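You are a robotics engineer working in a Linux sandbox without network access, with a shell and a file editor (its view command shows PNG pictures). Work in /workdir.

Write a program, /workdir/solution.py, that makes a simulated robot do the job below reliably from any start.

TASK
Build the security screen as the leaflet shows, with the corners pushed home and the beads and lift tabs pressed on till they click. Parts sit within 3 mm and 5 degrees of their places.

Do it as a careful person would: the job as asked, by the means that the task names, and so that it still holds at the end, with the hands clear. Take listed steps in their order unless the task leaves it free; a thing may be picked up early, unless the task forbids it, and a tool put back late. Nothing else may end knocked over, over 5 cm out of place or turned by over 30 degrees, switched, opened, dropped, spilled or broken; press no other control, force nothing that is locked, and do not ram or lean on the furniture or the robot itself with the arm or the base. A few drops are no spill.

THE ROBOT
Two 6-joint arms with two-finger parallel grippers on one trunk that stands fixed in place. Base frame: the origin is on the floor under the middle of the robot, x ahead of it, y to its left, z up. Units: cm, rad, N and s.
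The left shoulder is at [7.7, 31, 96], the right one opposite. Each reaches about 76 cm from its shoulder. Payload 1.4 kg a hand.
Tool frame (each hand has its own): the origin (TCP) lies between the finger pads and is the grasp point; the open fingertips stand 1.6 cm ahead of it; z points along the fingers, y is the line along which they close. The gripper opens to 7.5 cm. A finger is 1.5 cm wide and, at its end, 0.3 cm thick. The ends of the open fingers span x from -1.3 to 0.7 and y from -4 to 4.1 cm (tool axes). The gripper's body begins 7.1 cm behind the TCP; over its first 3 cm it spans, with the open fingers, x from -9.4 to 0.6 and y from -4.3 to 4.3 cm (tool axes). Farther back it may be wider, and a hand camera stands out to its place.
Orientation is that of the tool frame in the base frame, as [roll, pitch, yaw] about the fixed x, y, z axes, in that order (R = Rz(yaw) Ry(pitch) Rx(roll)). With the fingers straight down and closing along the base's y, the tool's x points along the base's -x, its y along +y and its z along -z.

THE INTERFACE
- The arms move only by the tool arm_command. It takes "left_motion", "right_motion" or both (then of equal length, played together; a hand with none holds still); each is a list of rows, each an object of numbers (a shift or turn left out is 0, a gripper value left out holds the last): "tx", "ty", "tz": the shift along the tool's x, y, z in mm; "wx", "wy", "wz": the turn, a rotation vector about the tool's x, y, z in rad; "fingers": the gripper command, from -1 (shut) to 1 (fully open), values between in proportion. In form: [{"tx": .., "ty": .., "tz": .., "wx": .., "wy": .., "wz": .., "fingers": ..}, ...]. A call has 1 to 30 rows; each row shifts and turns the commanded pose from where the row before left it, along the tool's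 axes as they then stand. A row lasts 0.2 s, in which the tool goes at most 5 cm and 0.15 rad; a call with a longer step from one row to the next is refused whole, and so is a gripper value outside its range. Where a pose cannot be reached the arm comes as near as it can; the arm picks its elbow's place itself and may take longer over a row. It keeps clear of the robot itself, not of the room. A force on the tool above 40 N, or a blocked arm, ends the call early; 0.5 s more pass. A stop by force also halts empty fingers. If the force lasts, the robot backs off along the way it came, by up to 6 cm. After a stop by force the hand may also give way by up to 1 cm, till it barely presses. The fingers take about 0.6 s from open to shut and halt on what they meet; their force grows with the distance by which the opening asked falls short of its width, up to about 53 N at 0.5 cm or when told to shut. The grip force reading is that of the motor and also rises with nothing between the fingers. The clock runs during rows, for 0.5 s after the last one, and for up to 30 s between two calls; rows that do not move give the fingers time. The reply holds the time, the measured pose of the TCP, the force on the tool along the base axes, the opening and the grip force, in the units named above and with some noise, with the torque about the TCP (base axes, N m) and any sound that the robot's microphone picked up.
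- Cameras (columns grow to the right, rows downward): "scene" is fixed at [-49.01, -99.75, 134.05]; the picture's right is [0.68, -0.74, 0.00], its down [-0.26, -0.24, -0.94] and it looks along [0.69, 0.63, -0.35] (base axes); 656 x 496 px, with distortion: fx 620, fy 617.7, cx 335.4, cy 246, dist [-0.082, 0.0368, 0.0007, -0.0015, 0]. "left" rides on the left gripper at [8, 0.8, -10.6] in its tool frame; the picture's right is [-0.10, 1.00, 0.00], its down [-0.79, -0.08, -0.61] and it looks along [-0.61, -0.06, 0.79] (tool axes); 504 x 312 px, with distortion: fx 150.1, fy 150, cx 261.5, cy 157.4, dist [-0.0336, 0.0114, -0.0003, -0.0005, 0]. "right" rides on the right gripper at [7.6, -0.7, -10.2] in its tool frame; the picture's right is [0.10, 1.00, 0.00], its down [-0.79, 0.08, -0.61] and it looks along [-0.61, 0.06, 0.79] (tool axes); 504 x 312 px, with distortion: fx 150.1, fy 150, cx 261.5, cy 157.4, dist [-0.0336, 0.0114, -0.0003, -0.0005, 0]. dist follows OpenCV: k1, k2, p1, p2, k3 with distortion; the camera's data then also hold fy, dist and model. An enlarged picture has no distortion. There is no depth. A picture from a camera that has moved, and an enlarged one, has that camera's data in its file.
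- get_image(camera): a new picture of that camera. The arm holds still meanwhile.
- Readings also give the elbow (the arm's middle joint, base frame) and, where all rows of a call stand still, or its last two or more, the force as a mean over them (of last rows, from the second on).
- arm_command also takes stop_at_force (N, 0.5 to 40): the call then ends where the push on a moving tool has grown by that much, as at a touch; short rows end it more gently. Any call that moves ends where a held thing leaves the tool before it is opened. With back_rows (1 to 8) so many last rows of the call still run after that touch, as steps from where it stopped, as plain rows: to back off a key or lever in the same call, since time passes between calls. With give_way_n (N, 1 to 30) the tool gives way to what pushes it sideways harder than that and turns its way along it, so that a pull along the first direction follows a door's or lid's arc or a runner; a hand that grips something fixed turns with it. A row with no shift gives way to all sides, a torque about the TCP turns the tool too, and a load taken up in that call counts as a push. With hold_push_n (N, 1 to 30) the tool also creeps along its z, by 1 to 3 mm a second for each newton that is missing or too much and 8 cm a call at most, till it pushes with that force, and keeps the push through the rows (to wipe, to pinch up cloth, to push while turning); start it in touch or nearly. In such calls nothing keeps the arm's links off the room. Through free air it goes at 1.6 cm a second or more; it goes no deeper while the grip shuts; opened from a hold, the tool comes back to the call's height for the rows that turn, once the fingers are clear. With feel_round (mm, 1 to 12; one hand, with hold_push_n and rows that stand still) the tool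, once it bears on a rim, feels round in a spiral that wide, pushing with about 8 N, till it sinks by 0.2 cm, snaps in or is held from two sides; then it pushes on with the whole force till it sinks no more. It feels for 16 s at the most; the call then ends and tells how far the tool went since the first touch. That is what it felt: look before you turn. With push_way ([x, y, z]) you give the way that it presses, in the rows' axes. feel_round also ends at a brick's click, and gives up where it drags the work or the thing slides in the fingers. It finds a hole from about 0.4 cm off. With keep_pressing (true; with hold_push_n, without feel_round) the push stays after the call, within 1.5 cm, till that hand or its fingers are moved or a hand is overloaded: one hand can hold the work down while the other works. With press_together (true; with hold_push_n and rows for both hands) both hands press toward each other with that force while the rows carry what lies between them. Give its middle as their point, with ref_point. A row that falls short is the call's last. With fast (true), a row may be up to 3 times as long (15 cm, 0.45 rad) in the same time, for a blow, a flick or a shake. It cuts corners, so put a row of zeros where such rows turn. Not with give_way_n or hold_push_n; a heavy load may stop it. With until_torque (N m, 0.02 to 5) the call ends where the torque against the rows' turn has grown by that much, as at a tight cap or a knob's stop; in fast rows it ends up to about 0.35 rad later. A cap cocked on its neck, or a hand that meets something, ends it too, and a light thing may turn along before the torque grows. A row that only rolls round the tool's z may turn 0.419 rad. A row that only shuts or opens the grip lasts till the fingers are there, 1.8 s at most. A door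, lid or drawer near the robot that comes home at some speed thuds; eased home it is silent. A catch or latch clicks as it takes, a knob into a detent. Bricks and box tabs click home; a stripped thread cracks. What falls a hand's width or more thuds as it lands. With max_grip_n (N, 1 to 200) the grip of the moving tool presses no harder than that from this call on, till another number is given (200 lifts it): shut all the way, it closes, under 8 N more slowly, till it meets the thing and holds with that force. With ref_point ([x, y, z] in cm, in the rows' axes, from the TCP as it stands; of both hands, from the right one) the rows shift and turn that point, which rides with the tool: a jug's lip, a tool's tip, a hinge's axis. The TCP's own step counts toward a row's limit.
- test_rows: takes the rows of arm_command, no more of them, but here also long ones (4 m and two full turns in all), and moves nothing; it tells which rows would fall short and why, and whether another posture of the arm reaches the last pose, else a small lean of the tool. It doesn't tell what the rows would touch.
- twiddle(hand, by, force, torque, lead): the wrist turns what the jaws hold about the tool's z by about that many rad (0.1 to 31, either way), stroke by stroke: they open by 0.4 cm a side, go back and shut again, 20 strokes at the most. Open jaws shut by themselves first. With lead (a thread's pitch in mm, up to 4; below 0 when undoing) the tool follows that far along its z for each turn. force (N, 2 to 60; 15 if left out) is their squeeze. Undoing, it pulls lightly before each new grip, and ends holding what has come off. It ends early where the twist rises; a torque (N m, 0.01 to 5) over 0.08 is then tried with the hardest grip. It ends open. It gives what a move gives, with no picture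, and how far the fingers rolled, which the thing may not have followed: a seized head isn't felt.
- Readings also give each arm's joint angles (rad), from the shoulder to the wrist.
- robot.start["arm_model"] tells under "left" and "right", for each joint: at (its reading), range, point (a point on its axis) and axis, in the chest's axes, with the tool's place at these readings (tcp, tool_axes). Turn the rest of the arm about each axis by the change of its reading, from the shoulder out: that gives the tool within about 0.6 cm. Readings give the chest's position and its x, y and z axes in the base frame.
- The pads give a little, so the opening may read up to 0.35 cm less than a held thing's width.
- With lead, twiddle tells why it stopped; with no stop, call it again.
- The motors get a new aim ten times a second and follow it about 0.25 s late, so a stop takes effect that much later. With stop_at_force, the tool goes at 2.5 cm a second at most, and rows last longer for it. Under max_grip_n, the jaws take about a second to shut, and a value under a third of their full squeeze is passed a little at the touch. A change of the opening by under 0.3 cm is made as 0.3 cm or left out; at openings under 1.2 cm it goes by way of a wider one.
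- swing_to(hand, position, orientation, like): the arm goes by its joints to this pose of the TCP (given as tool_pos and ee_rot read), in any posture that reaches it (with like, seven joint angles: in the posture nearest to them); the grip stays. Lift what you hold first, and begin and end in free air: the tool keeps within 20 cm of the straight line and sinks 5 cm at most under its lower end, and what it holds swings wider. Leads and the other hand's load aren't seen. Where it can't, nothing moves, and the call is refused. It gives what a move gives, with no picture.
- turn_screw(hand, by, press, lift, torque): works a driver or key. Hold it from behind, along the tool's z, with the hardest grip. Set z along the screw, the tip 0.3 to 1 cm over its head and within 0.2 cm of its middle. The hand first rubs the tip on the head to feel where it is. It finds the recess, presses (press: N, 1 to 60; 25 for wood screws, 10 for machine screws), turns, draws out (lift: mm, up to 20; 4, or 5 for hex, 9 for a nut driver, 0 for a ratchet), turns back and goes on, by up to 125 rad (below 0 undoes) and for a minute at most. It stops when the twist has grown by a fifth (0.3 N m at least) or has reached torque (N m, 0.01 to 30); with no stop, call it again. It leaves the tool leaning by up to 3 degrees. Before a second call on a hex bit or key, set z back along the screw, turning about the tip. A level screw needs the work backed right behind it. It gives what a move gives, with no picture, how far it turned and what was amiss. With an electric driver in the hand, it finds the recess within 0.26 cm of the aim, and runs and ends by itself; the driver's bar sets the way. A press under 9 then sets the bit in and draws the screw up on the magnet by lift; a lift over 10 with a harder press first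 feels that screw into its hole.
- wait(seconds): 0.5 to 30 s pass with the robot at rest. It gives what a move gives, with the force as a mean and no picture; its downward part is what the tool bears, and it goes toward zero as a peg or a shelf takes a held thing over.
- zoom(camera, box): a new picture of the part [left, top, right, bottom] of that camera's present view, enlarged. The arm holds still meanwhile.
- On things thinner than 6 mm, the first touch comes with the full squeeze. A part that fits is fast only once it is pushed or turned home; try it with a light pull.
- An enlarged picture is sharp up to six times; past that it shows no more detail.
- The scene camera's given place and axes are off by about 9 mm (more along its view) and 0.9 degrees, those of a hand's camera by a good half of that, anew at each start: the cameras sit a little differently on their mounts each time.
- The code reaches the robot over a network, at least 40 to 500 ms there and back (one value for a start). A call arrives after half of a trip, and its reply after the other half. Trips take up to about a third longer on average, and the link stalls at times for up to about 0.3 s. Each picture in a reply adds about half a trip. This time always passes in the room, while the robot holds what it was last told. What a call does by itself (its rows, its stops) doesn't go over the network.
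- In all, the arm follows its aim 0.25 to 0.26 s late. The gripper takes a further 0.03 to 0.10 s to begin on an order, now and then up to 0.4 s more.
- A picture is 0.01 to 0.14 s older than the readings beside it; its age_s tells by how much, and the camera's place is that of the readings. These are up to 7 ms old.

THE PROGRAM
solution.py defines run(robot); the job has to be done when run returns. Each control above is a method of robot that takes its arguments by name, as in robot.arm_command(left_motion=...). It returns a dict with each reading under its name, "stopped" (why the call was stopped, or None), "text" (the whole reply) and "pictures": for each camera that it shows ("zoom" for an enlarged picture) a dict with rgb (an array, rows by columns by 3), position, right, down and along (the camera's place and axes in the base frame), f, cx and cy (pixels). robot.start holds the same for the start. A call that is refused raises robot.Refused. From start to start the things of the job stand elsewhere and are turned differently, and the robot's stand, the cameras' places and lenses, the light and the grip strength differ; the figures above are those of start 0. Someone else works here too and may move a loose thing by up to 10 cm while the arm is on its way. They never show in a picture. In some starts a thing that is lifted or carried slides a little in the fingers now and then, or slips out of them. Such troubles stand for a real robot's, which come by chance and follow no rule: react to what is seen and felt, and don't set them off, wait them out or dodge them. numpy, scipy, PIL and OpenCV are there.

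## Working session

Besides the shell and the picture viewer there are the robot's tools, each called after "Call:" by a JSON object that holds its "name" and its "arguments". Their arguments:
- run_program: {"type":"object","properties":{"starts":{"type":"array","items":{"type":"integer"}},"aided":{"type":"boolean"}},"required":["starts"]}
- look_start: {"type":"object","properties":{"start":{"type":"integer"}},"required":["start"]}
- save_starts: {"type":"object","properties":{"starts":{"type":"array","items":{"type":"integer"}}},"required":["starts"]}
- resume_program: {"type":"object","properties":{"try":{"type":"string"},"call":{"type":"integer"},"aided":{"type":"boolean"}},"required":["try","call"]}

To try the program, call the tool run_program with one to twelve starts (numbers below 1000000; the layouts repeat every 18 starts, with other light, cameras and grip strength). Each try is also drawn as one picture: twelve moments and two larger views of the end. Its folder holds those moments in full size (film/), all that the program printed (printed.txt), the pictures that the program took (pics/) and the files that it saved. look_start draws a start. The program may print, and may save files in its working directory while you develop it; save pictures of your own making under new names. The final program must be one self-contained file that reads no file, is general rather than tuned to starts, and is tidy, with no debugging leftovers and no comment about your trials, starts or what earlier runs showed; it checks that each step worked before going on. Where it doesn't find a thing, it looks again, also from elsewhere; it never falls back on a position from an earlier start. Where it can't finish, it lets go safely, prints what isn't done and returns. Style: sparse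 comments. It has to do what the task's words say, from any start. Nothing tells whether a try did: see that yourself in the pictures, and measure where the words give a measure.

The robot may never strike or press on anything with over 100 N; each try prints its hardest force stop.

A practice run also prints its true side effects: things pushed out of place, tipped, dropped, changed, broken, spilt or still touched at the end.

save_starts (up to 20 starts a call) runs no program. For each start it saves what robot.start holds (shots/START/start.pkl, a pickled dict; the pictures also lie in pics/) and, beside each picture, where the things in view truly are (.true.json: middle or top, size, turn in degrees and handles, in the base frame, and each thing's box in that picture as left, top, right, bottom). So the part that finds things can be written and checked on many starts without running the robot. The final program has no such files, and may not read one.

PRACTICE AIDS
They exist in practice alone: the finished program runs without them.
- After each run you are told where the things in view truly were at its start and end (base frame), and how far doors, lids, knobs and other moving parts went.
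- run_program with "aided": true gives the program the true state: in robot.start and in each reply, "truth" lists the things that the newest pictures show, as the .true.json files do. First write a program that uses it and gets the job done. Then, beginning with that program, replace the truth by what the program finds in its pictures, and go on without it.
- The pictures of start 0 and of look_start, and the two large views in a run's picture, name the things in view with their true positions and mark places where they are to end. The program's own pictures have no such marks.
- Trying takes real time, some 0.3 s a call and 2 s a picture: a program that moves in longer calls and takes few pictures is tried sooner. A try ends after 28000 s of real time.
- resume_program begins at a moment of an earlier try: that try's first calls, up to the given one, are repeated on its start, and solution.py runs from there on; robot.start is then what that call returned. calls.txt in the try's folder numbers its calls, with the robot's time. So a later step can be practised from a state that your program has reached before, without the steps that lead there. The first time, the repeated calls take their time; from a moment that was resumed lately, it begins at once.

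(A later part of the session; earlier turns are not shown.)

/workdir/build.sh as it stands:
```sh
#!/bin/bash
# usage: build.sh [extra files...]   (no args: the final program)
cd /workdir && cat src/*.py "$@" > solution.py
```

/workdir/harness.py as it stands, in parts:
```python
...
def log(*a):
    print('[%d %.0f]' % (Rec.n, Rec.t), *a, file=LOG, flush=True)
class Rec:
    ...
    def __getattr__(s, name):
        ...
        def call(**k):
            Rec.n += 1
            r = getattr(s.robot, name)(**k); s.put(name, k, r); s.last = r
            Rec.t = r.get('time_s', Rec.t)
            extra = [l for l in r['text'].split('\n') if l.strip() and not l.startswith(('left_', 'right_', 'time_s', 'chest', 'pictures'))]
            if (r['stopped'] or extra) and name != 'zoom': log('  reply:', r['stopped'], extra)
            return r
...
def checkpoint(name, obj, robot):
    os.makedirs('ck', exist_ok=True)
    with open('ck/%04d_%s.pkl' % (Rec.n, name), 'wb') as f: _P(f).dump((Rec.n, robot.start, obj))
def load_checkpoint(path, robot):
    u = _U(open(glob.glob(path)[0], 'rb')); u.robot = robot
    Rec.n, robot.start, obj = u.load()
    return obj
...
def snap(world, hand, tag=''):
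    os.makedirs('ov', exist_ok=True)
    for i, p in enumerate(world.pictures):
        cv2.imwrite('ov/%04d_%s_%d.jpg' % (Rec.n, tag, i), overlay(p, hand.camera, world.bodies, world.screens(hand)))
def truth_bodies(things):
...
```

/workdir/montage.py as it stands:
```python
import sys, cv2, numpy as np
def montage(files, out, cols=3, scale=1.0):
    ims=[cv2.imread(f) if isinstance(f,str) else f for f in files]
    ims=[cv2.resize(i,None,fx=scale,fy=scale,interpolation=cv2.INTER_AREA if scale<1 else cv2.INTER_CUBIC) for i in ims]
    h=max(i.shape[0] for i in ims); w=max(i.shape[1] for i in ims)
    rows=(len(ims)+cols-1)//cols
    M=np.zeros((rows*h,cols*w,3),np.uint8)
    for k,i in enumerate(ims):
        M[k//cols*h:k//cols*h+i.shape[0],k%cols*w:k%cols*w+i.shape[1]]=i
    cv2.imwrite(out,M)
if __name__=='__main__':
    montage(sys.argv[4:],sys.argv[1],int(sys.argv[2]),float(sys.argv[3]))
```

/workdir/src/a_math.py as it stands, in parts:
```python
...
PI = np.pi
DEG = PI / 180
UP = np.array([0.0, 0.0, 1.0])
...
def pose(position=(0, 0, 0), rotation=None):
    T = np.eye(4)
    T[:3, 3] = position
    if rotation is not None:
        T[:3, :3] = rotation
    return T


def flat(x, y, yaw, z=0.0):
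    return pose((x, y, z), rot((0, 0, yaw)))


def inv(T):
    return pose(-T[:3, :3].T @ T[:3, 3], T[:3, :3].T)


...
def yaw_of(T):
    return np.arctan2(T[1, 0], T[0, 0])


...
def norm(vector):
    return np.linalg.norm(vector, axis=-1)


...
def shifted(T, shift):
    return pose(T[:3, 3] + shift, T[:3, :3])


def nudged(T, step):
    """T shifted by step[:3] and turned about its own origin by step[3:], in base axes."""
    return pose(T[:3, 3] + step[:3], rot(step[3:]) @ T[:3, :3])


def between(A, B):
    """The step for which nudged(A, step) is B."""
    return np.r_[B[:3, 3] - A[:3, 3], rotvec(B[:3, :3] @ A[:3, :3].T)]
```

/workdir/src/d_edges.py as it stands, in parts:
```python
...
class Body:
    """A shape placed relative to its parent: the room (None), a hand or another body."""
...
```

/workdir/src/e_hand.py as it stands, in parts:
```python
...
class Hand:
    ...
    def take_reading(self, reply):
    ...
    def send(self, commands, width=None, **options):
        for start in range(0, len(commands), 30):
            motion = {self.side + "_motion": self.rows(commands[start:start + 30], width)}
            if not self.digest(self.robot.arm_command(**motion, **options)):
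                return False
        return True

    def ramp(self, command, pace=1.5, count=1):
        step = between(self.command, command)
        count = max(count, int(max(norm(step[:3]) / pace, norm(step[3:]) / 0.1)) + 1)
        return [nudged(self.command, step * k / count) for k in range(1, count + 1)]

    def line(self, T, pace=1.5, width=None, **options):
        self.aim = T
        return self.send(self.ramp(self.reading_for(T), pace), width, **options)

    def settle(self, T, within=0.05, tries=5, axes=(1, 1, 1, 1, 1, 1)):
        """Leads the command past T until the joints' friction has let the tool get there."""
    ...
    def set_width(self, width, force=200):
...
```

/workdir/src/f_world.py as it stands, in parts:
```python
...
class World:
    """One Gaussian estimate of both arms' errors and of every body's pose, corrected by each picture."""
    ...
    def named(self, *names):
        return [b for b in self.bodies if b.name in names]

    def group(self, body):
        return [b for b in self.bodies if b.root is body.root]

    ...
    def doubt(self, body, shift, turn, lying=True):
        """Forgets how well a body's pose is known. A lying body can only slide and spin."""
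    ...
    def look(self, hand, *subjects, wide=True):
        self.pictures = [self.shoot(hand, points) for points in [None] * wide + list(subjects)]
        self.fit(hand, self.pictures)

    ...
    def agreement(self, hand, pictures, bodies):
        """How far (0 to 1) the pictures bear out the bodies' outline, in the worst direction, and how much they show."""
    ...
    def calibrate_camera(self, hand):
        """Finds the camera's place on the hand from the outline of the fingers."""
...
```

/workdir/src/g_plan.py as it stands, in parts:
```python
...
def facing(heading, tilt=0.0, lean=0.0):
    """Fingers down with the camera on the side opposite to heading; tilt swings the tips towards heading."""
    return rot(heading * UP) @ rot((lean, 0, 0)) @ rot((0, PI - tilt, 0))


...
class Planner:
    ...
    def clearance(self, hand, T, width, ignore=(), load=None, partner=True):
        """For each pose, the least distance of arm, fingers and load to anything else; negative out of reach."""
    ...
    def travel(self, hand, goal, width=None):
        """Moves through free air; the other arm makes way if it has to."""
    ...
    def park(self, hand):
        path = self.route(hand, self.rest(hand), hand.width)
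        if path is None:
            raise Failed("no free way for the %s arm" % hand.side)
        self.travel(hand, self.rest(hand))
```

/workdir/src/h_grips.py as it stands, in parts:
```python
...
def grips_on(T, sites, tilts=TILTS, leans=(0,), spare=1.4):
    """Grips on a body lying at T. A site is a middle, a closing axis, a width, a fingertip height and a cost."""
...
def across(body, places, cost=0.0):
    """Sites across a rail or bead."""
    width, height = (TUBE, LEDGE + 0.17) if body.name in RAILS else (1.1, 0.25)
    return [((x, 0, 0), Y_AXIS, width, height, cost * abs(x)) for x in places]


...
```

View /workdir/v/a.png

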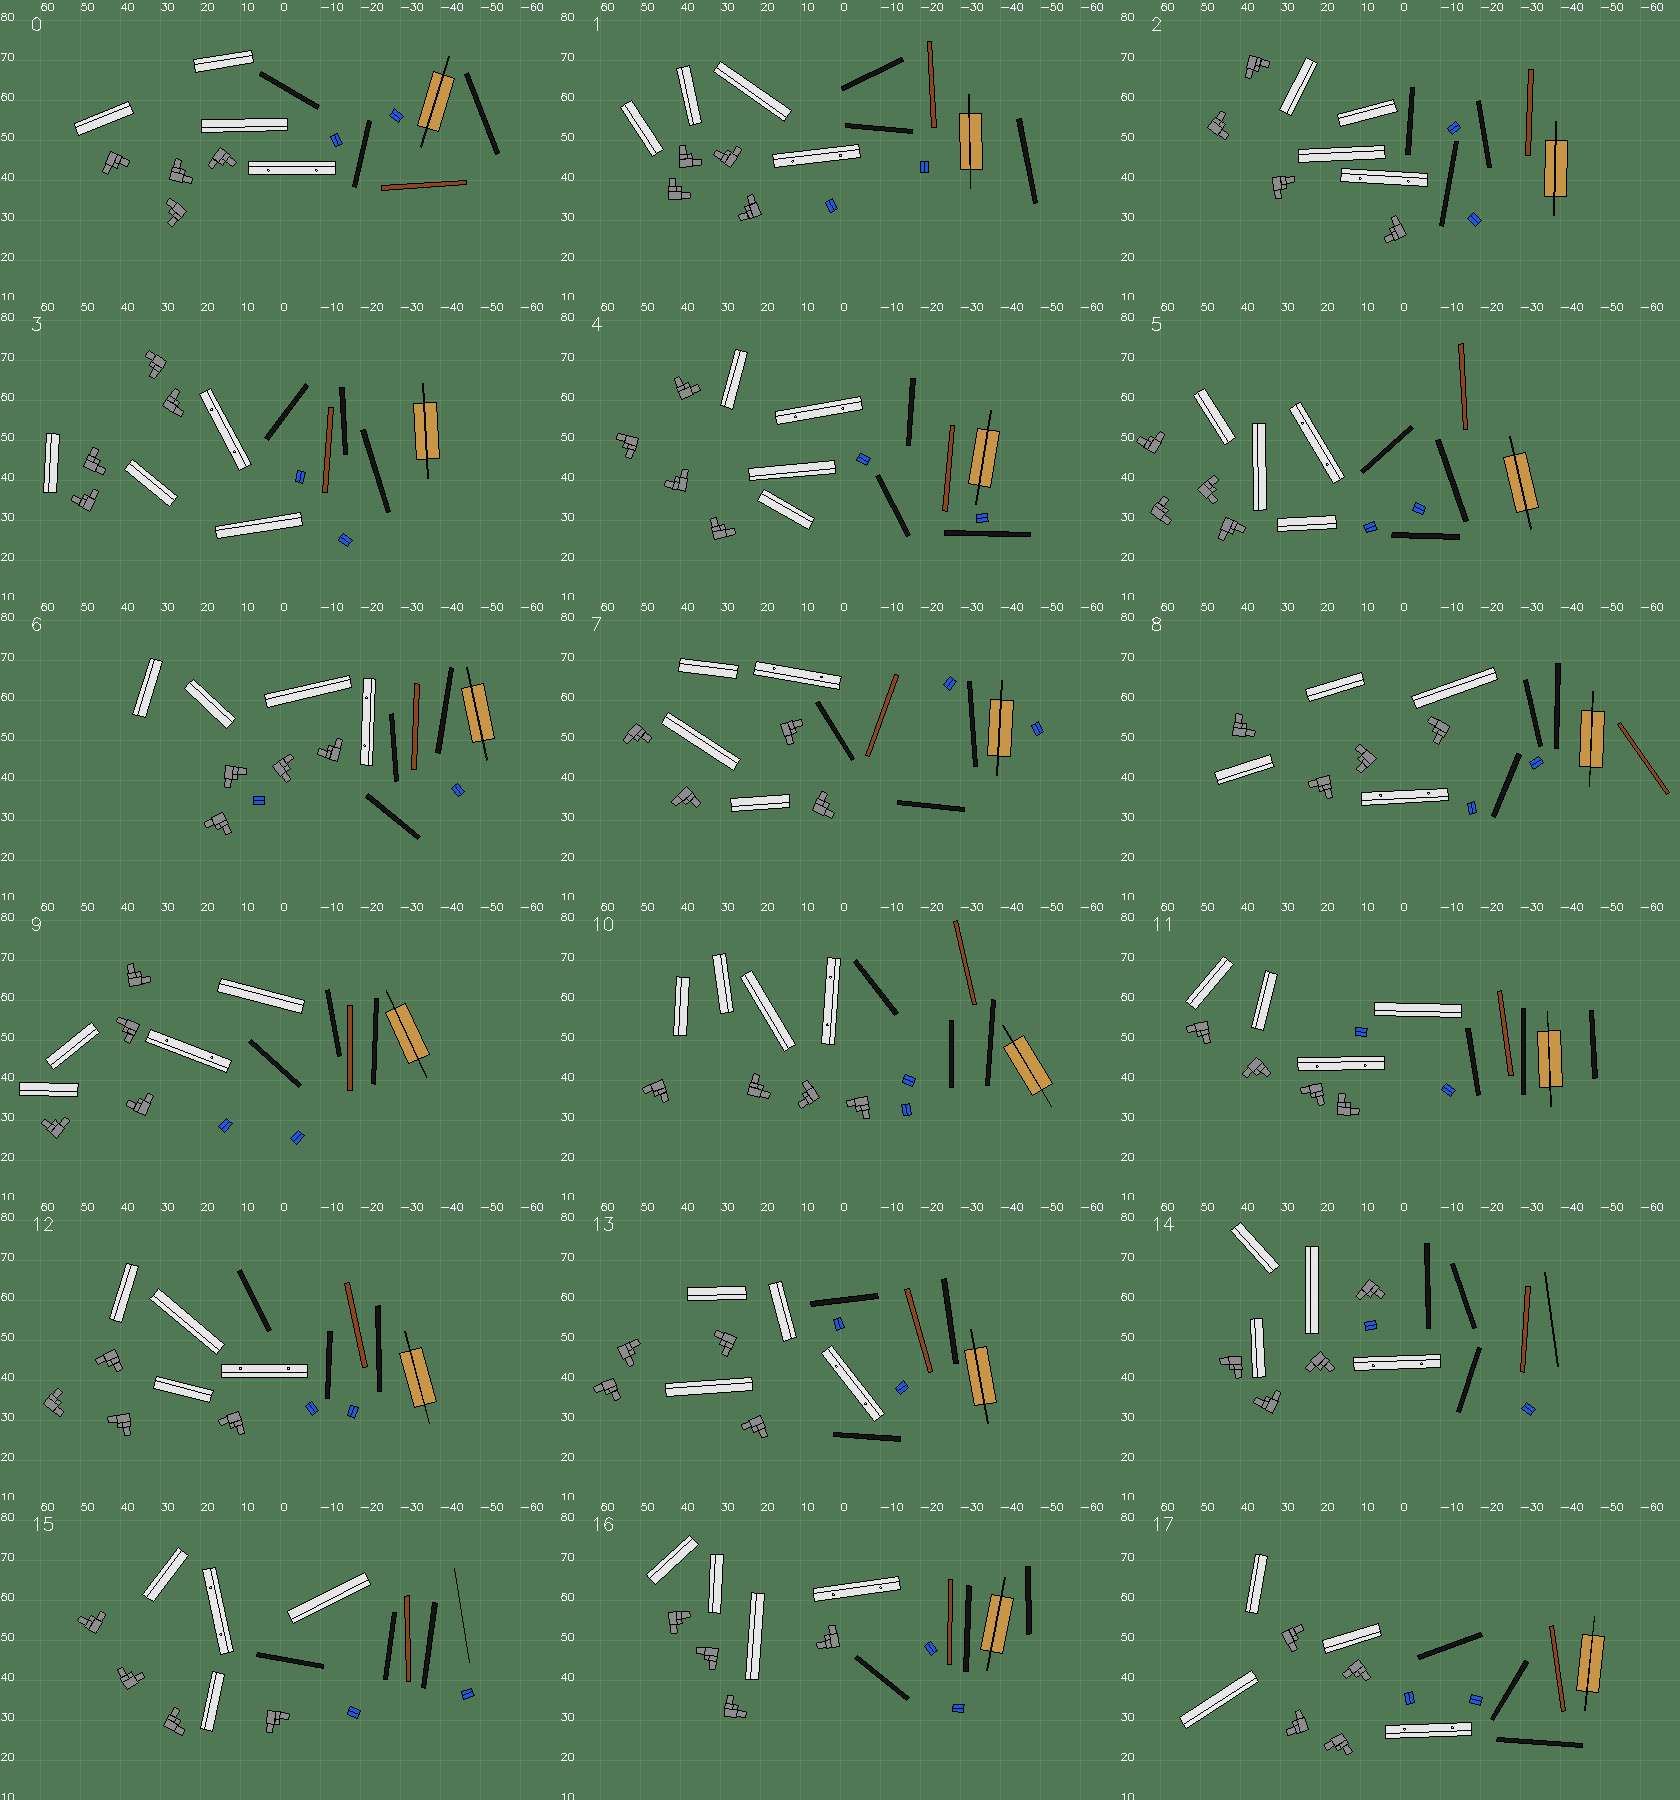

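```bash
cd /workdir && mkdir -p exp && cat > exp/e1.py <<'EOF'

def all_truth(robot):
    th = {}
    def walk(o):
        if isinstance(o, dict) and 'centre' in o: th[(o['name'], tuple(o['centre']))] = o
        elif isinstance(o, dict): [walk(v) for v in o.values()]
        elif isinstance(o, list): [walk(v) for v in o]
    walk(robot.start['truth'])
    return list(th.values())

def run(robot):
    robot = Rec(robot)
    w = World(robot); p = Planner(w)
    truth = truth_bodies(all_truth(robot)) + [Body('fence', flat(35.31, 1.98, -PI / 2, 74))]
    for b in truth:
        c = w.add(Body(b.name, b.rel)); w.doubt(c, 0.5, 0.03)
    for h in w.hands:
        w.calibrate_camera(h); log(h.side, h.error[MOUNT])
    for h in w.hands:
        for k, (x, y, z, head, tilt) in enumerate([(30, 28, 97, 0, 0), (30, 20, 97, -0.5, 0.5), (42, 10, 96, -0.8, 0.3), (45, 18, 96, 0.5, 0.2), (45, 5, 84, -1.4, 0.0), (55, 5, 82, -0.4, 0.4)]):
            T = pose((x, y * h.out, z), facing(head * h.out, tilt))
            t = time.process_time()
            try: p.travel(h, T)
            except Failed as e: log(e); continue
            t1 = time.process_time()
            before = h.T
            w.look(h); snap(w, h, 'survey')
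            log(h.side, k, 'cpu %.1f %.1f' % (t1 - t, time.process_time() - t1), 'miss', between(T, before), 'corr', between(before, h.T), w.agreement(h, w.pictures, w.bodies))
        log(h.error)
        p.park(h)
    for a, b in zip(truth, w.bodies): log(a.name, between(a.T, b.T))
    checkpoint('survey', (w, p), robot)
EOF
./build.sh harness.py exp/e1.py
```

```text
(no output)
```

Call:
{"name": "run_program", "arguments": {"starts": [4], "aided": true}}

```text
start 4: the program ran to its end; ended at 53 s after 40 calls; force stops 0; side effects: none; picture: runs/008_start4/film.png
truly, at the start (base frame, cm): studded bottom rail middle [57.4, 5.3, 74.9], turned -80.0 degrees; plain top rail middle [42.3, 12.0, 74.7], turned 95.0 degrees; security mesh panel middle [45.6, -35.8, 82.9], turned -9.0 degrees; short screen rail middle [32.7, 13.4, 74.7], turned -120.0 degrees; short screen rail middle [65.2, 26.5, 74.7], turned -15.0 degrees; screen corner stake middle [28.3, 29.3, 74.7], turned -77.0 degrees; screen corner stake middle [63.7, 38.2, 74.7], turned -67.0 degrees; screen corner stake middle [40.3, 40.8, 74.7], turned -11.0 degrees; screen corner stake middle [48.5, 53.7, 74.7], turned 74.0 degrees; short clamping bead middle [57.0, -17.7, 74.6], turned -4.0 degrees; short clamping bead middle [33.7, -13.2, 74.6], turned 27.0 degrees; long clamping bead middle [42.9, -27.2, 74.6], turned -5.0 degrees; long clamping bead middle [26.6, -36.9, 74.6], turned 89.0 degrees; lift tab middle [30.5, -35.6, 74.8], turned 92.0 degrees; lift tab middle [45.1, -5.9, 74.8], turned -119.0 degrees; slotted mesh stand middle [45.6, -36.0, 75.6], turned -99.0 degrees
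truly, at the end (base frame, cm): studded bottom rail middle [57.4, 5.3, 74.9], turned -80.0 degrees; plain top rail middle [42.3, 12.0, 74.7], turned 95.0 degrees; security mesh panel middle [45.6, -35.8, 82.9], turned -9.0 degrees; short screen rail middle [32.7, 13.4, 74.7], turned -120.0 degrees; short screen rail middle [65.2, 26.5, 74.7], turned -15.0 degrees; screen corner stake middle [28.3, 29.3, 74.7], turned -77.0 degrees; screen corner stake middle [63.7, 38.2, 74.7], turned -67.0 degrees; screen corner stake middle [40.3, 40.8, 74.7], turned -11.0 degrees; screen corner stake middle [48.5, 53.7, 74.7], turned 74.0 degrees; short clamping bead middle [57.0, -17.7, 74.6], turned -4.0 degrees; short clamping bead middle [33.7, -13.2, 74.6], turned 27.0 degrees; long clamping bead middle [42.9, -27.2, 74.6], turned -5.0 degrees; long clamping bead middle [26.6, -36.9, 74.6], turned 89.0 degrees; lift tab middle [30.5, -35.6, 74.8], turned 92.0 degrees; lift tab middle [45.1, -5.9, 74.8], turned -119.0 degrees; slotted mesh stand middle [45.6, -36.0, 75.6], turned -99.0 degrees
```

```bash
cd /workdir && cat runs/008_start4/log.txt && python montage.py v/a.png 3 0.55 runs/008_start4/ov/*
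```

```text
[1 1]   reply: None ["left joints allow a turn about the tool's z of: [2.443, -1.745]"]
[4 3]   reply: None ["left joints allow a turn about the tool's z of: [2.443, -1.745]"]
[6 4]   reply: None ["left joints allow a turn about the tool's z of: [2.443, -1.745]"]
[7 4] left [-0.05  0.    0.51  0.   -0.   -0.01]
[8 6]   reply: None ["right joints allow a turn about the tool's z of: [1.396, -2.793]"]
[11 7]   reply: None ["right joints allow a turn about the tool's z of: [1.396, -2.793]"]
[13 9]   reply: None ["right joints allow a turn about the tool's z of: [1.396, -2.793]"]
[14 9] right [-0.07 -0.13  1.03 -0.   -0.    0.  ]
[15 11]   reply: None ["left joints allow a turn about the tool's z of: [2.269, -2.094]"]
[16 11] left 0 cpu 0.0 0.1 miss [ 0.14 -0.27 -0.19  0.    0.   -0.  ] corr [-0.1   0.06  0.21 -0.   -0.03  0.01] (np.float64(0.8267385470598242), np.float64(68.63510657594833))
[17 13]   reply: None ["left joints allow a turn about the tool's z of: [2.094, -2.269]"]
[18 13] left 1 cpu 0.0 0.1 miss [ 0.01 -0.06  0.01  0.    0.    0.01] corr [ 0.15  0.07 -0.05  0.01  0.   -0.  ] (np.float64(0.8631453982783371), np.float64(70.09611091098935))
[19 15]   reply: None ["left joints allow a turn about the tool's z of: [1.745, -2.443]"]
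[20 15] left 2 cpu 0.0 0.1 miss [ 0.08  0.27  0.23  0.   -0.01  0.01] corr [ 0.05  0.05 -0.61  0.01  0.01  0.  ] (np.float64(0.8475232861260026), np.float64(67.22128276794268))
[21 18]   reply: None ["left joints allow a turn about the tool's z of: [2.967, -1.222]"]
[22 18] left 3 cpu 0.0 0.1 miss [-0.09 -0.2  -0.05 -0.01 -0.   -0.01] corr [-0.04 -0.06  0.02 -0.   -0.   -0.  ] (np.float64(0.8413765468405405), np.float64(47.180334825333944))
[23 23]   reply: None ["left joints allow a turn about the tool's z of: [1.222, -2.793]"]
[24 23] left 4 cpu 0.0 0.1 miss [ 0.01  0.15  0.16  0.   -0.    0.01] corr [-0.04  0.08  0.   -0.   -0.    0.  ] (np.float64(0.8991955187819574), np.float64(40.33921598386412))
[25 26]   reply: None ["left joints allow a turn about the tool's z of: [2.094, -1.92]"]
[26 26] left 5 cpu 0.0 0.1 miss [-0.08 -0.12  0.13 -0.    0.   -0.01] corr [-0.22 -0.16  0.13  0.   -0.   -0.01] (np.float64(0.7703928384105817), np.float64(50.27359743131127))
[26 26] [ 0.   -0.01  0.01 -0.03  0.01  0.02  0.    0.    0.    0.   -0.    0.   -0.   -0.   -0.   -0.   -0.3   0.08  0.16  0.15  0.   -0.03 -0.05  0.02  0.5   0.   -0.   -0.01
 -0.07 -0.04  0.04  0.   -0.   -0.  ]
[27 31]   reply: None ["left joints allow a turn about the tool's z of: [2.269, -2.094]"]
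[28 33]   reply: None ["right joints allow a turn about the tool's z of: [2.094, -2.269]"]
[29 33] right 0 cpu 0.0 0.1 miss [ 0.1   0.09 -0.03 -0.    0.   -0.  ] corr [-0.23  0.24  0.25 -0.02 -0.    0.07] (np.float64(0.7197575844108772), np.float64(87.35184951748795))
[30 35]   reply: None ["right joints allow a turn about the tool's z of: [2.269, -2.094]"]
[31 35] right 1 cpu 0.0 0.1 miss [ 0.12 -0.06  0.03 -0.    0.01 -0.01] corr [-0.11 -0.37 -0.25 -0.01 -0.   -0.  ] (np.float64(0.8407378833256869), np.float64(66.79415336837864))
[32 37]   reply: None ["right joints allow a turn about the tool's z of: [2.269, -1.745]"]
[33 37] right 2 cpu 0.0 0.1 miss [-0.02 -0.08 -0.01 -0.   -0.01 -0.  ] corr [ 0.26 -0.11 -0.43 -0.    0.01  0.  ] (np.float64(0.8246203448451935), np.float64(56.31602997937006))
[34 40]   reply: None ["right joints allow a turn about the tool's z of: [1.222, -2.967]"]
[35 40] right 3 cpu 0.0 0.1 miss [-0.01  0.23 -0.04  0.   -0.    0.01] corr [-0.08  0.17  0.13 -0.    0.    0.  ] (np.float64(0.8021208167178584), np.float64(62.18165355017689))
[36 45]   reply: None ["right joints allow a turn about the tool's z of: [2.793, -1.222]"]
[37 45] right 4 cpu 0.0 0.1 miss [ 0.19 -0.06  0.3   0.01 -0.01 -0.  ] corr [ 0.05 -0.29 -0.16  0.    0.   -0.  ] (np.float64(0.6613230269847943), np.float64(36.21366569116958))
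[38 48]   reply: None ["right joints allow a turn about the tool's z of: [1.92, -2.269]"]
[39 48] right 5 cpu 0.0 0.1 miss [-0.12  0.23  0.43  0.   -0.    0.01] corr [ 0.08  0.04  0.2   0.   -0.    0.  ] (np.float64(0.7306836579450733), np.float64(32.016764313588084))
[39 48] [-0.   -0.02  0.01  0.01  0.03 -0.06  0.    0.    0.01  0.   -0.    0.    0.   -0.   -0.   -0.    0.37  0.59  0.01  0.14  0.13 -0.05 -0.07 -0.14  1.02 -0.   -0.    0.
  0.02 -0.02  0.04 -0.   -0.    0.  ]
[40 52]   reply: None ["right joints allow a turn about the tool's z of: [2.094, -2.269]"]
[40 52] studded rail [ 0.03 -0.03  0.    0.    0.    0.01]
[40 52] top rail [ 0.08 -0.12  0.   -0.   -0.   -0.  ]
[40 52] mesh [ 0.   -0.03  0.   -0.   -0.   -0.01]
[40 52] short rail [ 0.06 -0.13  0.   -0.    0.    0.  ]
[40 52] short rail [ 0.06 -0.12  0.    0.    0.   -0.  ]
[40 52] corner [ 0.01  0.    0.    0.    0.   -0.01]
[40 52] corner [ 0.06 -0.08  0.    0.    0.    0.  ]
[40 52] corner [ 0.09 -0.13  0.    0.    0.   -0.  ]
[40 52] corner [ 0.05 -0.14  0.    0.    0.    0.  ]
[40 52] short bead [-0.   -0.15  0.   -0.   -0.    0.  ]
[40 52] short bead [-0.06 -0.12  0.   -0.    0.   -0.  ]
[40 52] brown bead [-0.08 -0.11  0.    0.    0.   -0.  ]
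[40 52] black bead [-0.05  0.02  0.   -0.    0.   -0.  ]
[40 52] tab [ 0.04  0.08  0.   -0.    0.    0.  ]
[40 52] tab [-0.   -0.05  0.    0.   -0.   -0.  ]
[40 52] stand [-0.08 -0.09  0.    0.    0.   -0.01]
[40 52] fence [ 0.   -0.04  0.    0.    0.   -0.  ]
```

View /workdir/v/a.png

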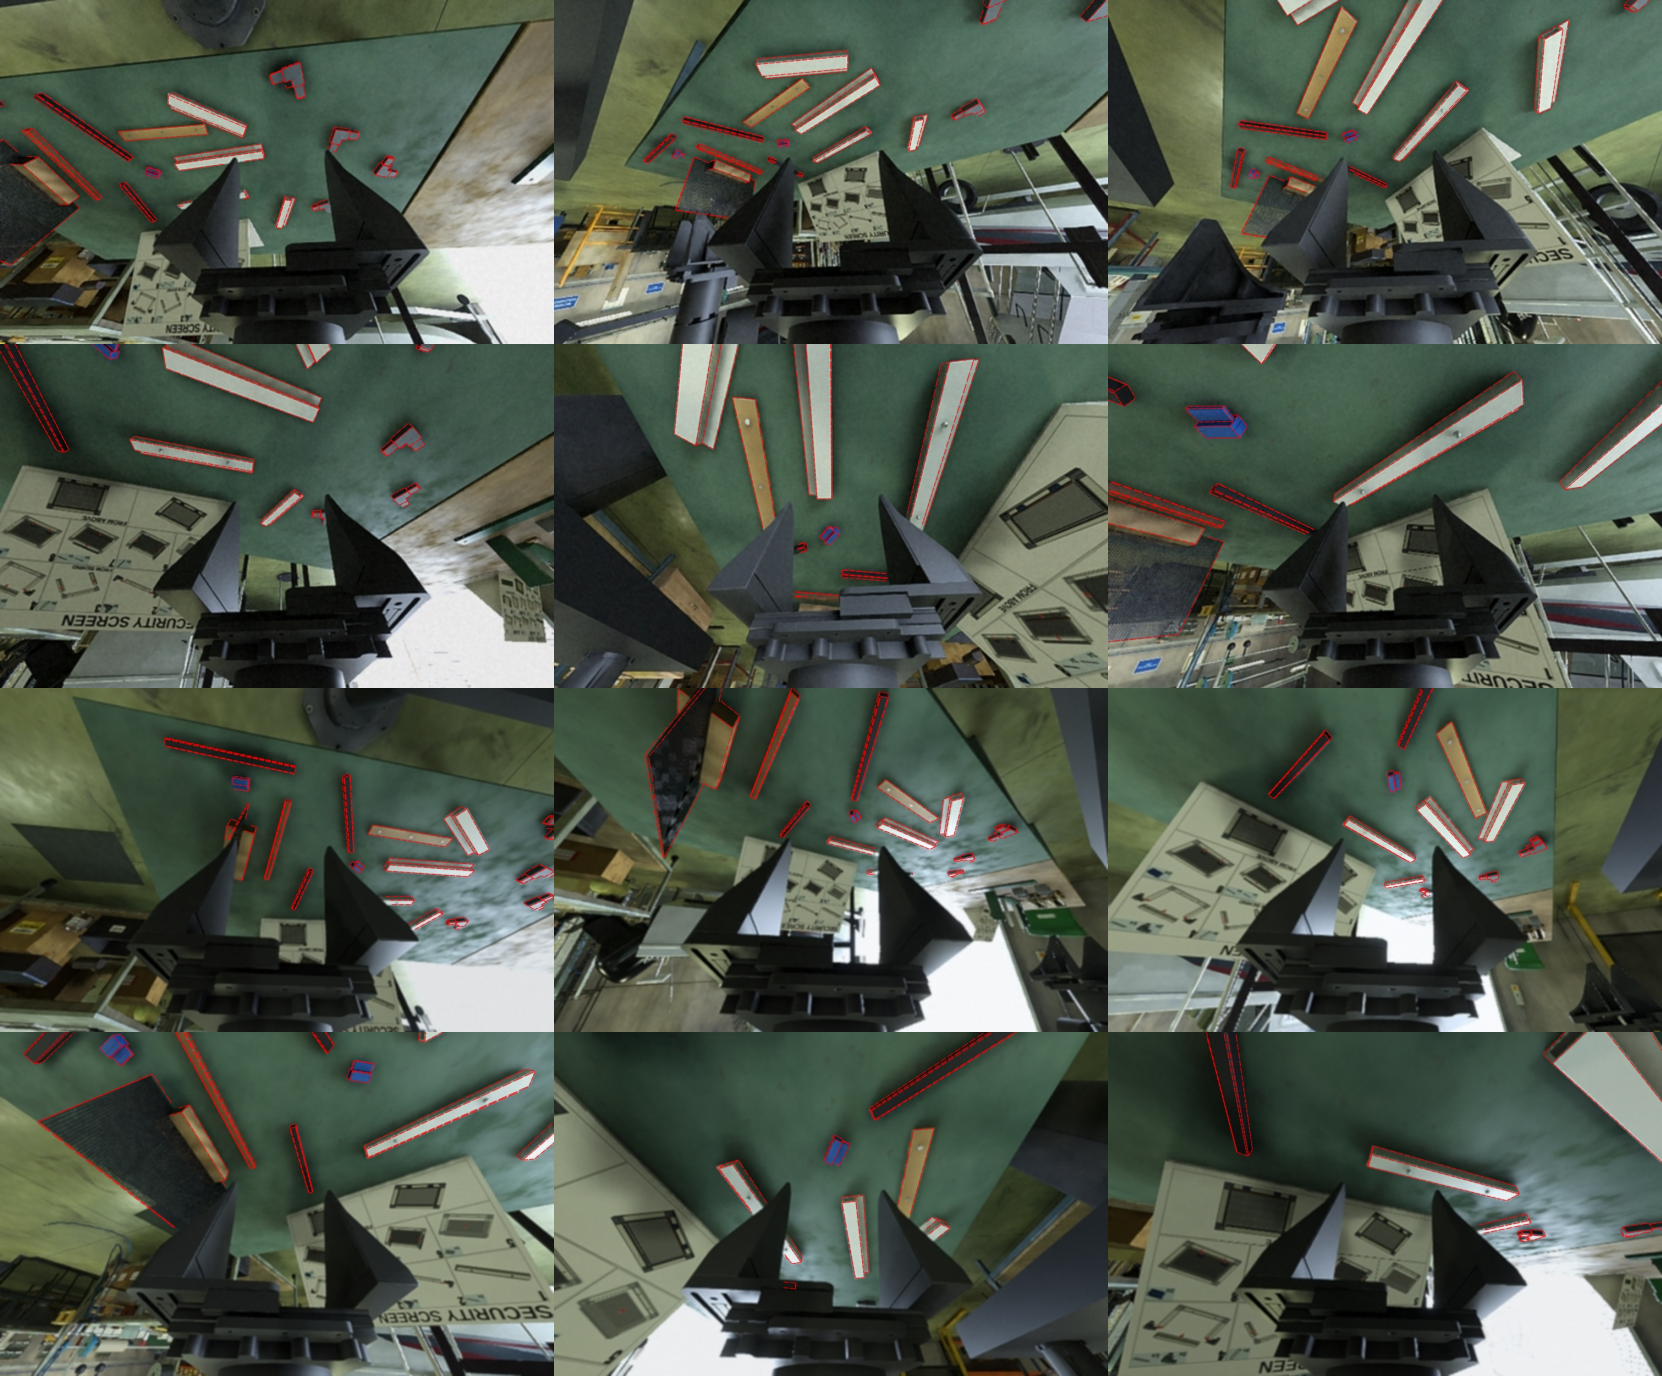

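```bash
cd /workdir && sed -i "s/'chest', 'pictures'))\]/'chest', 'pictures')) and 'joints allow' not in l]/" harness.py && cat >> harness.py <<'EOF'
def all_truth(reply):
    th = {}
    def walk(o):
        if isinstance(o, dict) and 'centre' in o: th[(o['name'], tuple(o['centre']))] = o
        elif isinstance(o, dict): [walk(v) for v in o.values()]
        elif isinstance(o, list): [walk(v) for v in o]
    walk(reply.get('truth', []))
    return list(th.values())
def tell_truth(robot, *bodies):
    th = all_truth(robot.last)
    for b in bodies:
        if th:
            t = min(th, key=lambda t: norm(np.array(t['centre']) - b.middle))
            log('   truth', t['name'], t['centre'], t['yaw'], t['tilt'], '| mine', b.middle, round(yaw_of(b.T) / DEG, 1), round(np.arccos(min(1, b.T[2, 2])) / DEG, 1))
EOF
cat > exp/lib.py <<'EOF'

def around(point, r=4.0):
    return np.array(point) + r * np.array([(1, 0, 0), (-1, 0, 0), (0, 1, 0), (0, -1, 0)])

def state(h):
    return '%s cmd-read %s F %s w %.2f' % (h.side, between(h.read, h.command) * [1, 1, 1, 57, 57, 57], h.force, h.width)

def pick(w, p, h, body, grip, force=200):
    rel = inv(body.T) @ grip.T
    p.travel(h, shifted(grip.T, 3.0 * UP), grip.opening)
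    w.doubt(body.root, 0.2, 0.02)
    w.look(h, around(grip.T[:3, 3] - UP)); snap(w, h, 'pre')
    log('agree', w.agreement(h, w.pictures, w.group(body))); tell_truth(w.robot, body)
    T = body.T @ rel
    h.line(shifted(T, 0.5 * UP)); log(state(h))
    log('settle', h.settle(T, 0.06), between(T, h.T), state(h))
    h.set_width(0, force); log('closed', between(T, h.T), state(h))
    root = body.root
    root.rel, root.parent, h.held = inv(h.T) @ root.T, h, root
    w.doubt(root, 0.12, 0.02, False)
    before = body.T
    w.look(h, around(h.T[:3, 3] - UP)); snap(w, h, 'held')
    log('held', between(before, body.T), w.agreement(h, w.pictures, w.group(body))); tell_truth(w.robot, body)

def release(w, h, width):
    root = h.held
    h.set_width(width)
    T = root.T
    root.parent, h.held = None, None
    root.rel = flat(T[0, 3], T[1, 3], yaw_of(T), TOP)
    w.doubt(root, 0.15, 0.02)
    h.line(shifted(h.T, 3.0 * UP))
    w.look(h, around(h.T[:3, 3] - 4 * UP)); snap(w, h, 'rel')

def best(p, h, body, sites, goal=None, ignore=(), **k):
    gs = grips_on(body.T, sites, **k)
    ok = p.clearance(h, [g.T for g in gs], gs[0].opening, p.world.group(body), partner=False) > 0.15
    if goal is not None:
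        ok &= p.clearance(h, [goal @ inv(body.T) @ g.T for g in gs], gs[0].opening, p.world.group(body) + list(ignore), partner=False) > 0.15
    return sorted([g for g, o in zip(gs, ok) if o], key=lambda g: g.cost)
EOF
cat > exp/e2.py <<'EOF'

def run(robot):
    robot = Rec(robot)
    w, p = load_checkpoint('/workdir/runs/008*/ck/0040*', robot)
    L, R = w.hands
    rail = w.named('top rail')[0]; corner = w.named('corner')[2]
    seat = flat(13, 0, PI / 2)
    goal = rail.T @ seat
    gs = [g for g in best(p, L, corner, CORNER_SITES[1:], goal, [rail])]
    gs.sort(key=lambda g: g.cost + (g.T[:3, 0] @ corner.T[:3, 1] > 0))
    log([(round(g.tilt / DEG), g.T[:3, 0] @ corner.T[:3, 1] > 0) for g in gs])
    pick(w, p, L, corner, gs[0])
    L.line(shifted(L.T, 3 * UP)); before = corner.rel
    w.doubt(corner, 0.1, 0.02, False); w.look(L, around(L.T[:3, 3] - UP)); snap(w, L, 'lift'); log('lift', between(before, corner.rel)); tell_truth(robot, corner)
    gs = best(p, R, rail, across(rail, [-7]))
    pick(w, p, R, rail, gs[0])
    tool = lambda gap, z: shifted(rail.T @ flat(gap, 0, 0) @ seat, z * UP) @ inv(corner.rel)
    p.travel(L, tool(2.8, 2.5))
    L.line(tool(2.8, 0.4))
    w.look(L, around(corner.middle, 5)); snap(w, L, 'near'); tell_truth(robot, corner, rail)
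    log('settle', L.settle(tool(2.5, 0.03), 0.04), state(L))
    w.look(L, around(corner.middle, 5)); snap(w, L, 'near'); log(between(tool(2.5, 0.03), L.T))
    checkpoint('mouth', (w, p), robot)
    for gap in (2.0, 1.5, 1.0, 0.5, 0, -0.3, -0.6, -0.9, -1.2, -1.5, -2):
        L.send(L.ramp(nudged(L.command, between(L.aim, tool(gap, 0.03))), 0.3)); L.aim = tool(gap, 0.03)
        R.take_reading(robot.last)
        log(gap, 'rel', between(rail.T @ seat, corner.T), state(L), state(R))
        if L.clicks: break
    w.look(L, around(corner.middle, 5)); snap(w, L, 'home'); tell_truth(robot, corner, rail)
    checkpoint('home', (w, p), robot)
EOF
./build.sh harness.py exp/lib.py exp/e2.py
```

```text
(no output)
```

Call:
{"name": "resume_program", "arguments": {"try": "runs/008_start4", "call": 40, "aided": true}}

```text
start 4: the program ran to its end; ended at 102 s after 52 calls; force stops 0; side effects: ss corner2 is still touched; picture: runs/009_start4/film.png
truly, at the start (base frame, cm): studded bottom rail middle [57.4, 5.3, 74.9], turned -80.0 degrees; plain top rail middle [42.3, 12.0, 74.7], turned 95.0 degrees; security mesh panel middle [45.6, -35.8, 82.9], turned -9.0 degrees; short screen rail middle [32.7, 13.4, 74.7], turned -120.0 degrees; short screen rail middle [65.2, 26.5, 74.7], turned -15.0 degrees; screen corner stake middle [28.3, 29.3, 74.7], turned -77.0 degrees; screen corner stake middle [63.7, 38.2, 74.7], turned -67.0 degrees; screen corner stake middle [40.3, 40.8, 74.7], turned -11.0 degrees; screen corner stake middle [48.5, 53.7, 74.7], turned 74.0 degrees; short clamping bead middle [57.0, -17.7, 74.6], turned -4.0 degrees; short clamping bead middle [33.7, -13.2, 74.6], turned 27.0 degrees; long clamping bead middle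 [42.9, -27.2, 74.6], turned -5.0 degrees; long clamping bead middle [26.6, -36.9, 74.6], turned 89.0 degrees; lift tab middle [30.5, -35.6, 74.8], turned 92.0 degrees; lift tab middle [45.1, -5.9, 74.8], turned -119.0 degrees; slotted mesh stand middle [45.6, -36.0, 75.6], turned -99.0 degrees
truly, at the end (base frame, cm): studded bottom rail middle [57.4, 5.3, 74.9], turned -80.0 degrees; plain top rail middle [41.2, 19.8, 74.7], turned 95.0 degrees; security mesh panel middle [45.6, -35.8, 82.9], turned -9.0 degrees; short screen rail middle [32.7, 13.4, 74.7], turned -120.0 degrees; short screen rail middle [65.2, 26.5, 74.7], turned -15.0 degrees; screen corner stake middle [28.3, 29.3, 74.7], turned -77.0 degrees; screen corner stake middle [63.7, 38.2, 74.7], turned -67.0 degrees; screen corner stake middle [40.1, 25.7, 76.1], turned -174.0 degrees; screen corner stake middle [48.5, 53.7, 74.7], turned 74.0 degrees; short clamping bead middle [57.0, -17.7, 74.6], turned -4.0 degrees; short clamping bead middle [33.7, -13.2, 74.6], turned 27.0 degrees; long clamping bead middle [42.9, -27.2, 74.6], turned -5.0 degrees; long clamping bead middle [26.6, -36.9, 74.6], turned 89.0 degrees; lift tab middle [30.5, -35.6, 74.8], turned 92.0 degrees; lift tab middle [45.1, -5.9, 74.8], turned -119.0 degrees; leaflet middle [79.8, -5.7, 87.3], turned -82.0 degrees
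```

```bash
cd /workdir && cat runs/009_start4/log.txt && ls runs/009_start4/ov/ && python montage.py v/a.png 4 0.42 runs/009_start4/ov/*
```

```text
[40 0] [(0, np.False_), (-7, np.False_), (7, np.False_), (14, np.False_), (-15, np.False_), (21, np.False_), (-25, np.False_), (28, np.False_), (35, np.False_), (0, np.True_), (41, np.False_), (-7, np.True_), (7, np.True_), (14, np.True_), (-15, np.True_), (-25, np.True_)]
[43 55] agree (np.float64(0.850621603220943), np.float64(38.46648214771684))
[43 55]    truth screen corner stake [40.3, 40.8, 74.7] -11.0 0 | mine [40.38 40.73 74.7 ] -11.5 0.0
[44 57] left cmd-read [-0.02 -0.24 -0.25 -0.11  0.31 -0.12] F [-1.   0.2  1.7] w 6.80
[49 61] settle False [-0.07  0.03 -0.1   0.   -0.    0.  ] left cmd-read [-0.03 -0.12 -0.26 -0.28  0.29 -0.33] F [-3.4 -1.6  0.2] w 6.80
[51 63] closed [-0.04 -0.02 -0.12  0.    0.   -0.  ] left cmd-read [-0.06 -0.07 -0.24 -0.23  0.23 -0.04] F [-1.53 -0.34  0.91] w 5.29
[53 63] held [ 0.01  0.11  0.02  0.01 -0.   -0.01] (np.float64(0.818664471983501), np.float64(27.868801687955532))
[53 63]    truth screen corner stake [40.4, 40.8, 74.7] -11.0 0 | mine [40.4  40.81 74.74] -12.1 0.4
[56 65] lift [-0.02 -0.    0.02 -0.   -0.   -0.  ]
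[56 65]    truth screen corner stake [40.4, 40.8, 77.3] -11.0 0 | mine [40.32 40.76 77.31] -12.0 0.4
[59 71] agree (np.float64(0.054993181600233795), np.float64(21.695041032928962))
[59 71]    truth plain top rail [41.2, 19.8, 74.7] 95.0 0 | mine [42.08 11.78 74.7 ] 94.2 0.0
[60 73] right cmd-read [ 0.17  0.21  0.28  0.48 -0.47 -0.03] F [-4.5 -4.4  0.3] w 3.47
[65 77] settle True [-0.02  0.01 -0.08 -0.    0.   -0.  ] right cmd-read [ 0.04 -0.06  0.04  0.1  -0.33 -0.01] F [-2.5 -2.3 -0.4] w 3.47
[66 78] closed [ 0.03 -0.02 -0.06 -0.   -0.    0.  ] right cmd-read [-0.01 -0.03  0.03  0.04 -0.11 -0.09] F [ 0.26  0.01 -0.45] w 0.00
[68 78] held [ 0.06 -0.06 -0.08 -0.   -0.   -0.  ] (np.float64(0.014258586702030767), np.float64(17.679122232294496))
[68 78]    truth plain top rail [41.2, 19.8, 74.7] 95.0 0 | mine [42.14 11.73 74.62] 93.9 0.2
[72 85]    truth screen corner stake [39.9, 25.8, 76.1] -175.0 0 | mine [40.1  25.73 76.11] -175.9 0.2
[72 85]    truth plain top rail [41.2, 19.8, 74.7] 95.0 0 | mine [42.02 11.67 74.73] 94.7 0.4
[77 90] settle False left cmd-read [-0.97 -1.05 -5.23 -4.25  1.48 -0.82] F [-5.8 -0.2 33.4] w 5.29
[79 90] [ 0.32  0.42  1.01  0.04 -0.01 -0.  ]
[80 92] 2.0 rel [ 0.11  2.83  1.07  0.05 -0.   -0.  ] left cmd-read [-1.04 -1.46 -5.4  -5.52  1.63 -0.35] F [-4.8  2.  32.7] w 5.29 right cmd-read [-0.01 -0.02  0.06  0.04 -0.11 -0.09] F [-0.9 -0.9  0.5] w 0.00
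[81 93] 1.5 rel [ 0.11  2.83  1.08  0.06 -0.    0.  ] left cmd-read [-1.   -1.94 -5.44 -6.22  1.67 -0.5 ] F [-4.9  3.4 32. ] w 5.29 right cmd-read [-0.01 -0.02  0.06  0.04 -0.11 -0.09] F [-1.6  0.   0.1] w 0.00
[82 94] 1.0 rel [ 0.1   2.81  1.06  0.07 -0.    0.01] left cmd-read [-0.95 -2.4  -5.42 -6.93  1.81 -0.71] F [-4.8  3.7 32.2] w 5.29 right cmd-read [-0.01 -0.02  0.06  0.04 -0.11 -0.09] F [-0.1 -1.3  0.1] w 0.00
[83 95] 0.5 rel [ 0.1   2.78  1.05  0.1  -0.    0.01] left cmd-read [-0.91 -2.83 -5.42 -8.25  1.84 -0.78] F [-5.7  4.3 30.8] w 5.29 right cmd-read [-0.01 -0.02  0.06  0.04 -0.11 -0.09] F [ 0.3  0.6 -0.1] w 0.00
[84 96] 0 rel [ 0.19  2.75  1.11  0.11 -0.01  0.01] left cmd-read [-0.96 -3.28 -5.48 -9.18  1.97 -0.8 ] F [-4.2  4.6 30.2] w 5.31 right cmd-read [-0.02 -0.03  0.05  0.04 -0.11 -0.09] F [-0.2  0.1  0.3] w 0.00
[85 97] -0.3 rel [ 0.23  2.71  1.24  0.12 -0.01  0.01] left cmd-read [-0.97 -3.51 -5.58 -9.53  2.03 -0.9 ] F [-5.1  5.9 29.6] w 5.31 right cmd-read [-0.01 -0.03  0.06  0.04 -0.11 -0.09] F [-0.3 -0.3 -0.6] w 0.00
[86 98] -0.6 rel [ 0.24  2.7   1.25  0.13 -0.01  0.01] left cmd-read [ -0.96  -3.77  -5.61 -10.19   2.25  -0.86] F [-6.5  7.8 29.9] w 5.31 right cmd-read [-0.02 -0.02  0.05  0.04 -0.11 -0.09] F [ 0.7  0.7 -0.1] w 0.00
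[87 99] -0.9 rel [ 0.27  2.68  1.25  0.14 -0.01  0.01] left cmd-read [ -0.96  -4.04  -5.61 -10.86   2.11  -1.02] F [-5.7  6.1 29.3] w 5.31 right cmd-read [-0.01 -0.02  0.05  0.04 -0.11 -0.09] F [-0.2 -0.6  0.3] w 0.00
[88 100] -1.2 rel [ 0.24  2.62  1.31  0.14 -0.01  0.02] left cmd-read [ -0.96  -4.27  -5.66 -10.98   2.07  -1.24] F [-5.1  7.9 28.8] w 5.31 right cmd-read [-0.02 -0.01  0.06  0.04 -0.11  0.02] F [ 0.4 -0.3 -0.1] w 0.00
[89 101] -1.5 rel [ 0.27  2.69  1.34  0.15 -0.01  0.02] left cmd-read [ -0.92  -4.53  -5.69 -11.2    1.98  -1.52] F [-5.4  7.7 29.9] w 5.31 right cmd-read [-0.02  0.08  0.04  0.15 -0.22  0.  ] F [ 0.5 -0.2  0.2] w 0.00
[90 102]   reply: None ['left hand out of reach, approached as far as the arm can: row 2 (row 2: the arm would meet the other arm; short by 0.3 cm and 0.0 rad)']
[90 102] -2 rel [ 0.3   2.73  1.39  0.15 -0.01  0.02] left cmd-read [0. 0. 0. 0. 0. 0.] F [-4.4  7.3 29.5] w 5.31 right cmd-read [ 0.02  0.14  0.05  0.27 -0.28  0.11] F [-0.1 -0.1  0.9] w 0.00
[92 102]    truth screen corner stake [40.1, 25.7, 76.1] -174.0 1 | mine [40.22 25.46 75.74] -174.0 8.3
[92 102]    truth plain top rail [41.2, 19.8, 74.7] 95.0 0 | mine [41.95 11.38 74.71] 94.7 1.2
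0043_pre_0.jpg
0043_pre_1.jpg
0053_held_0.jpg
0053_held_1.jpg
0056_lift_0.jpg
0056_lift_1.jpg
0059_pre_0.jpg
0059_pre_1.jpg
0068_held_0.jpg
0068_held_1.jpg
0072_near_0.jpg
0072_near_1.jpg
0079_near_0.jpg
0079_near_1.jpg
0092_home_0.jpg
0092_home_1.jpg
```

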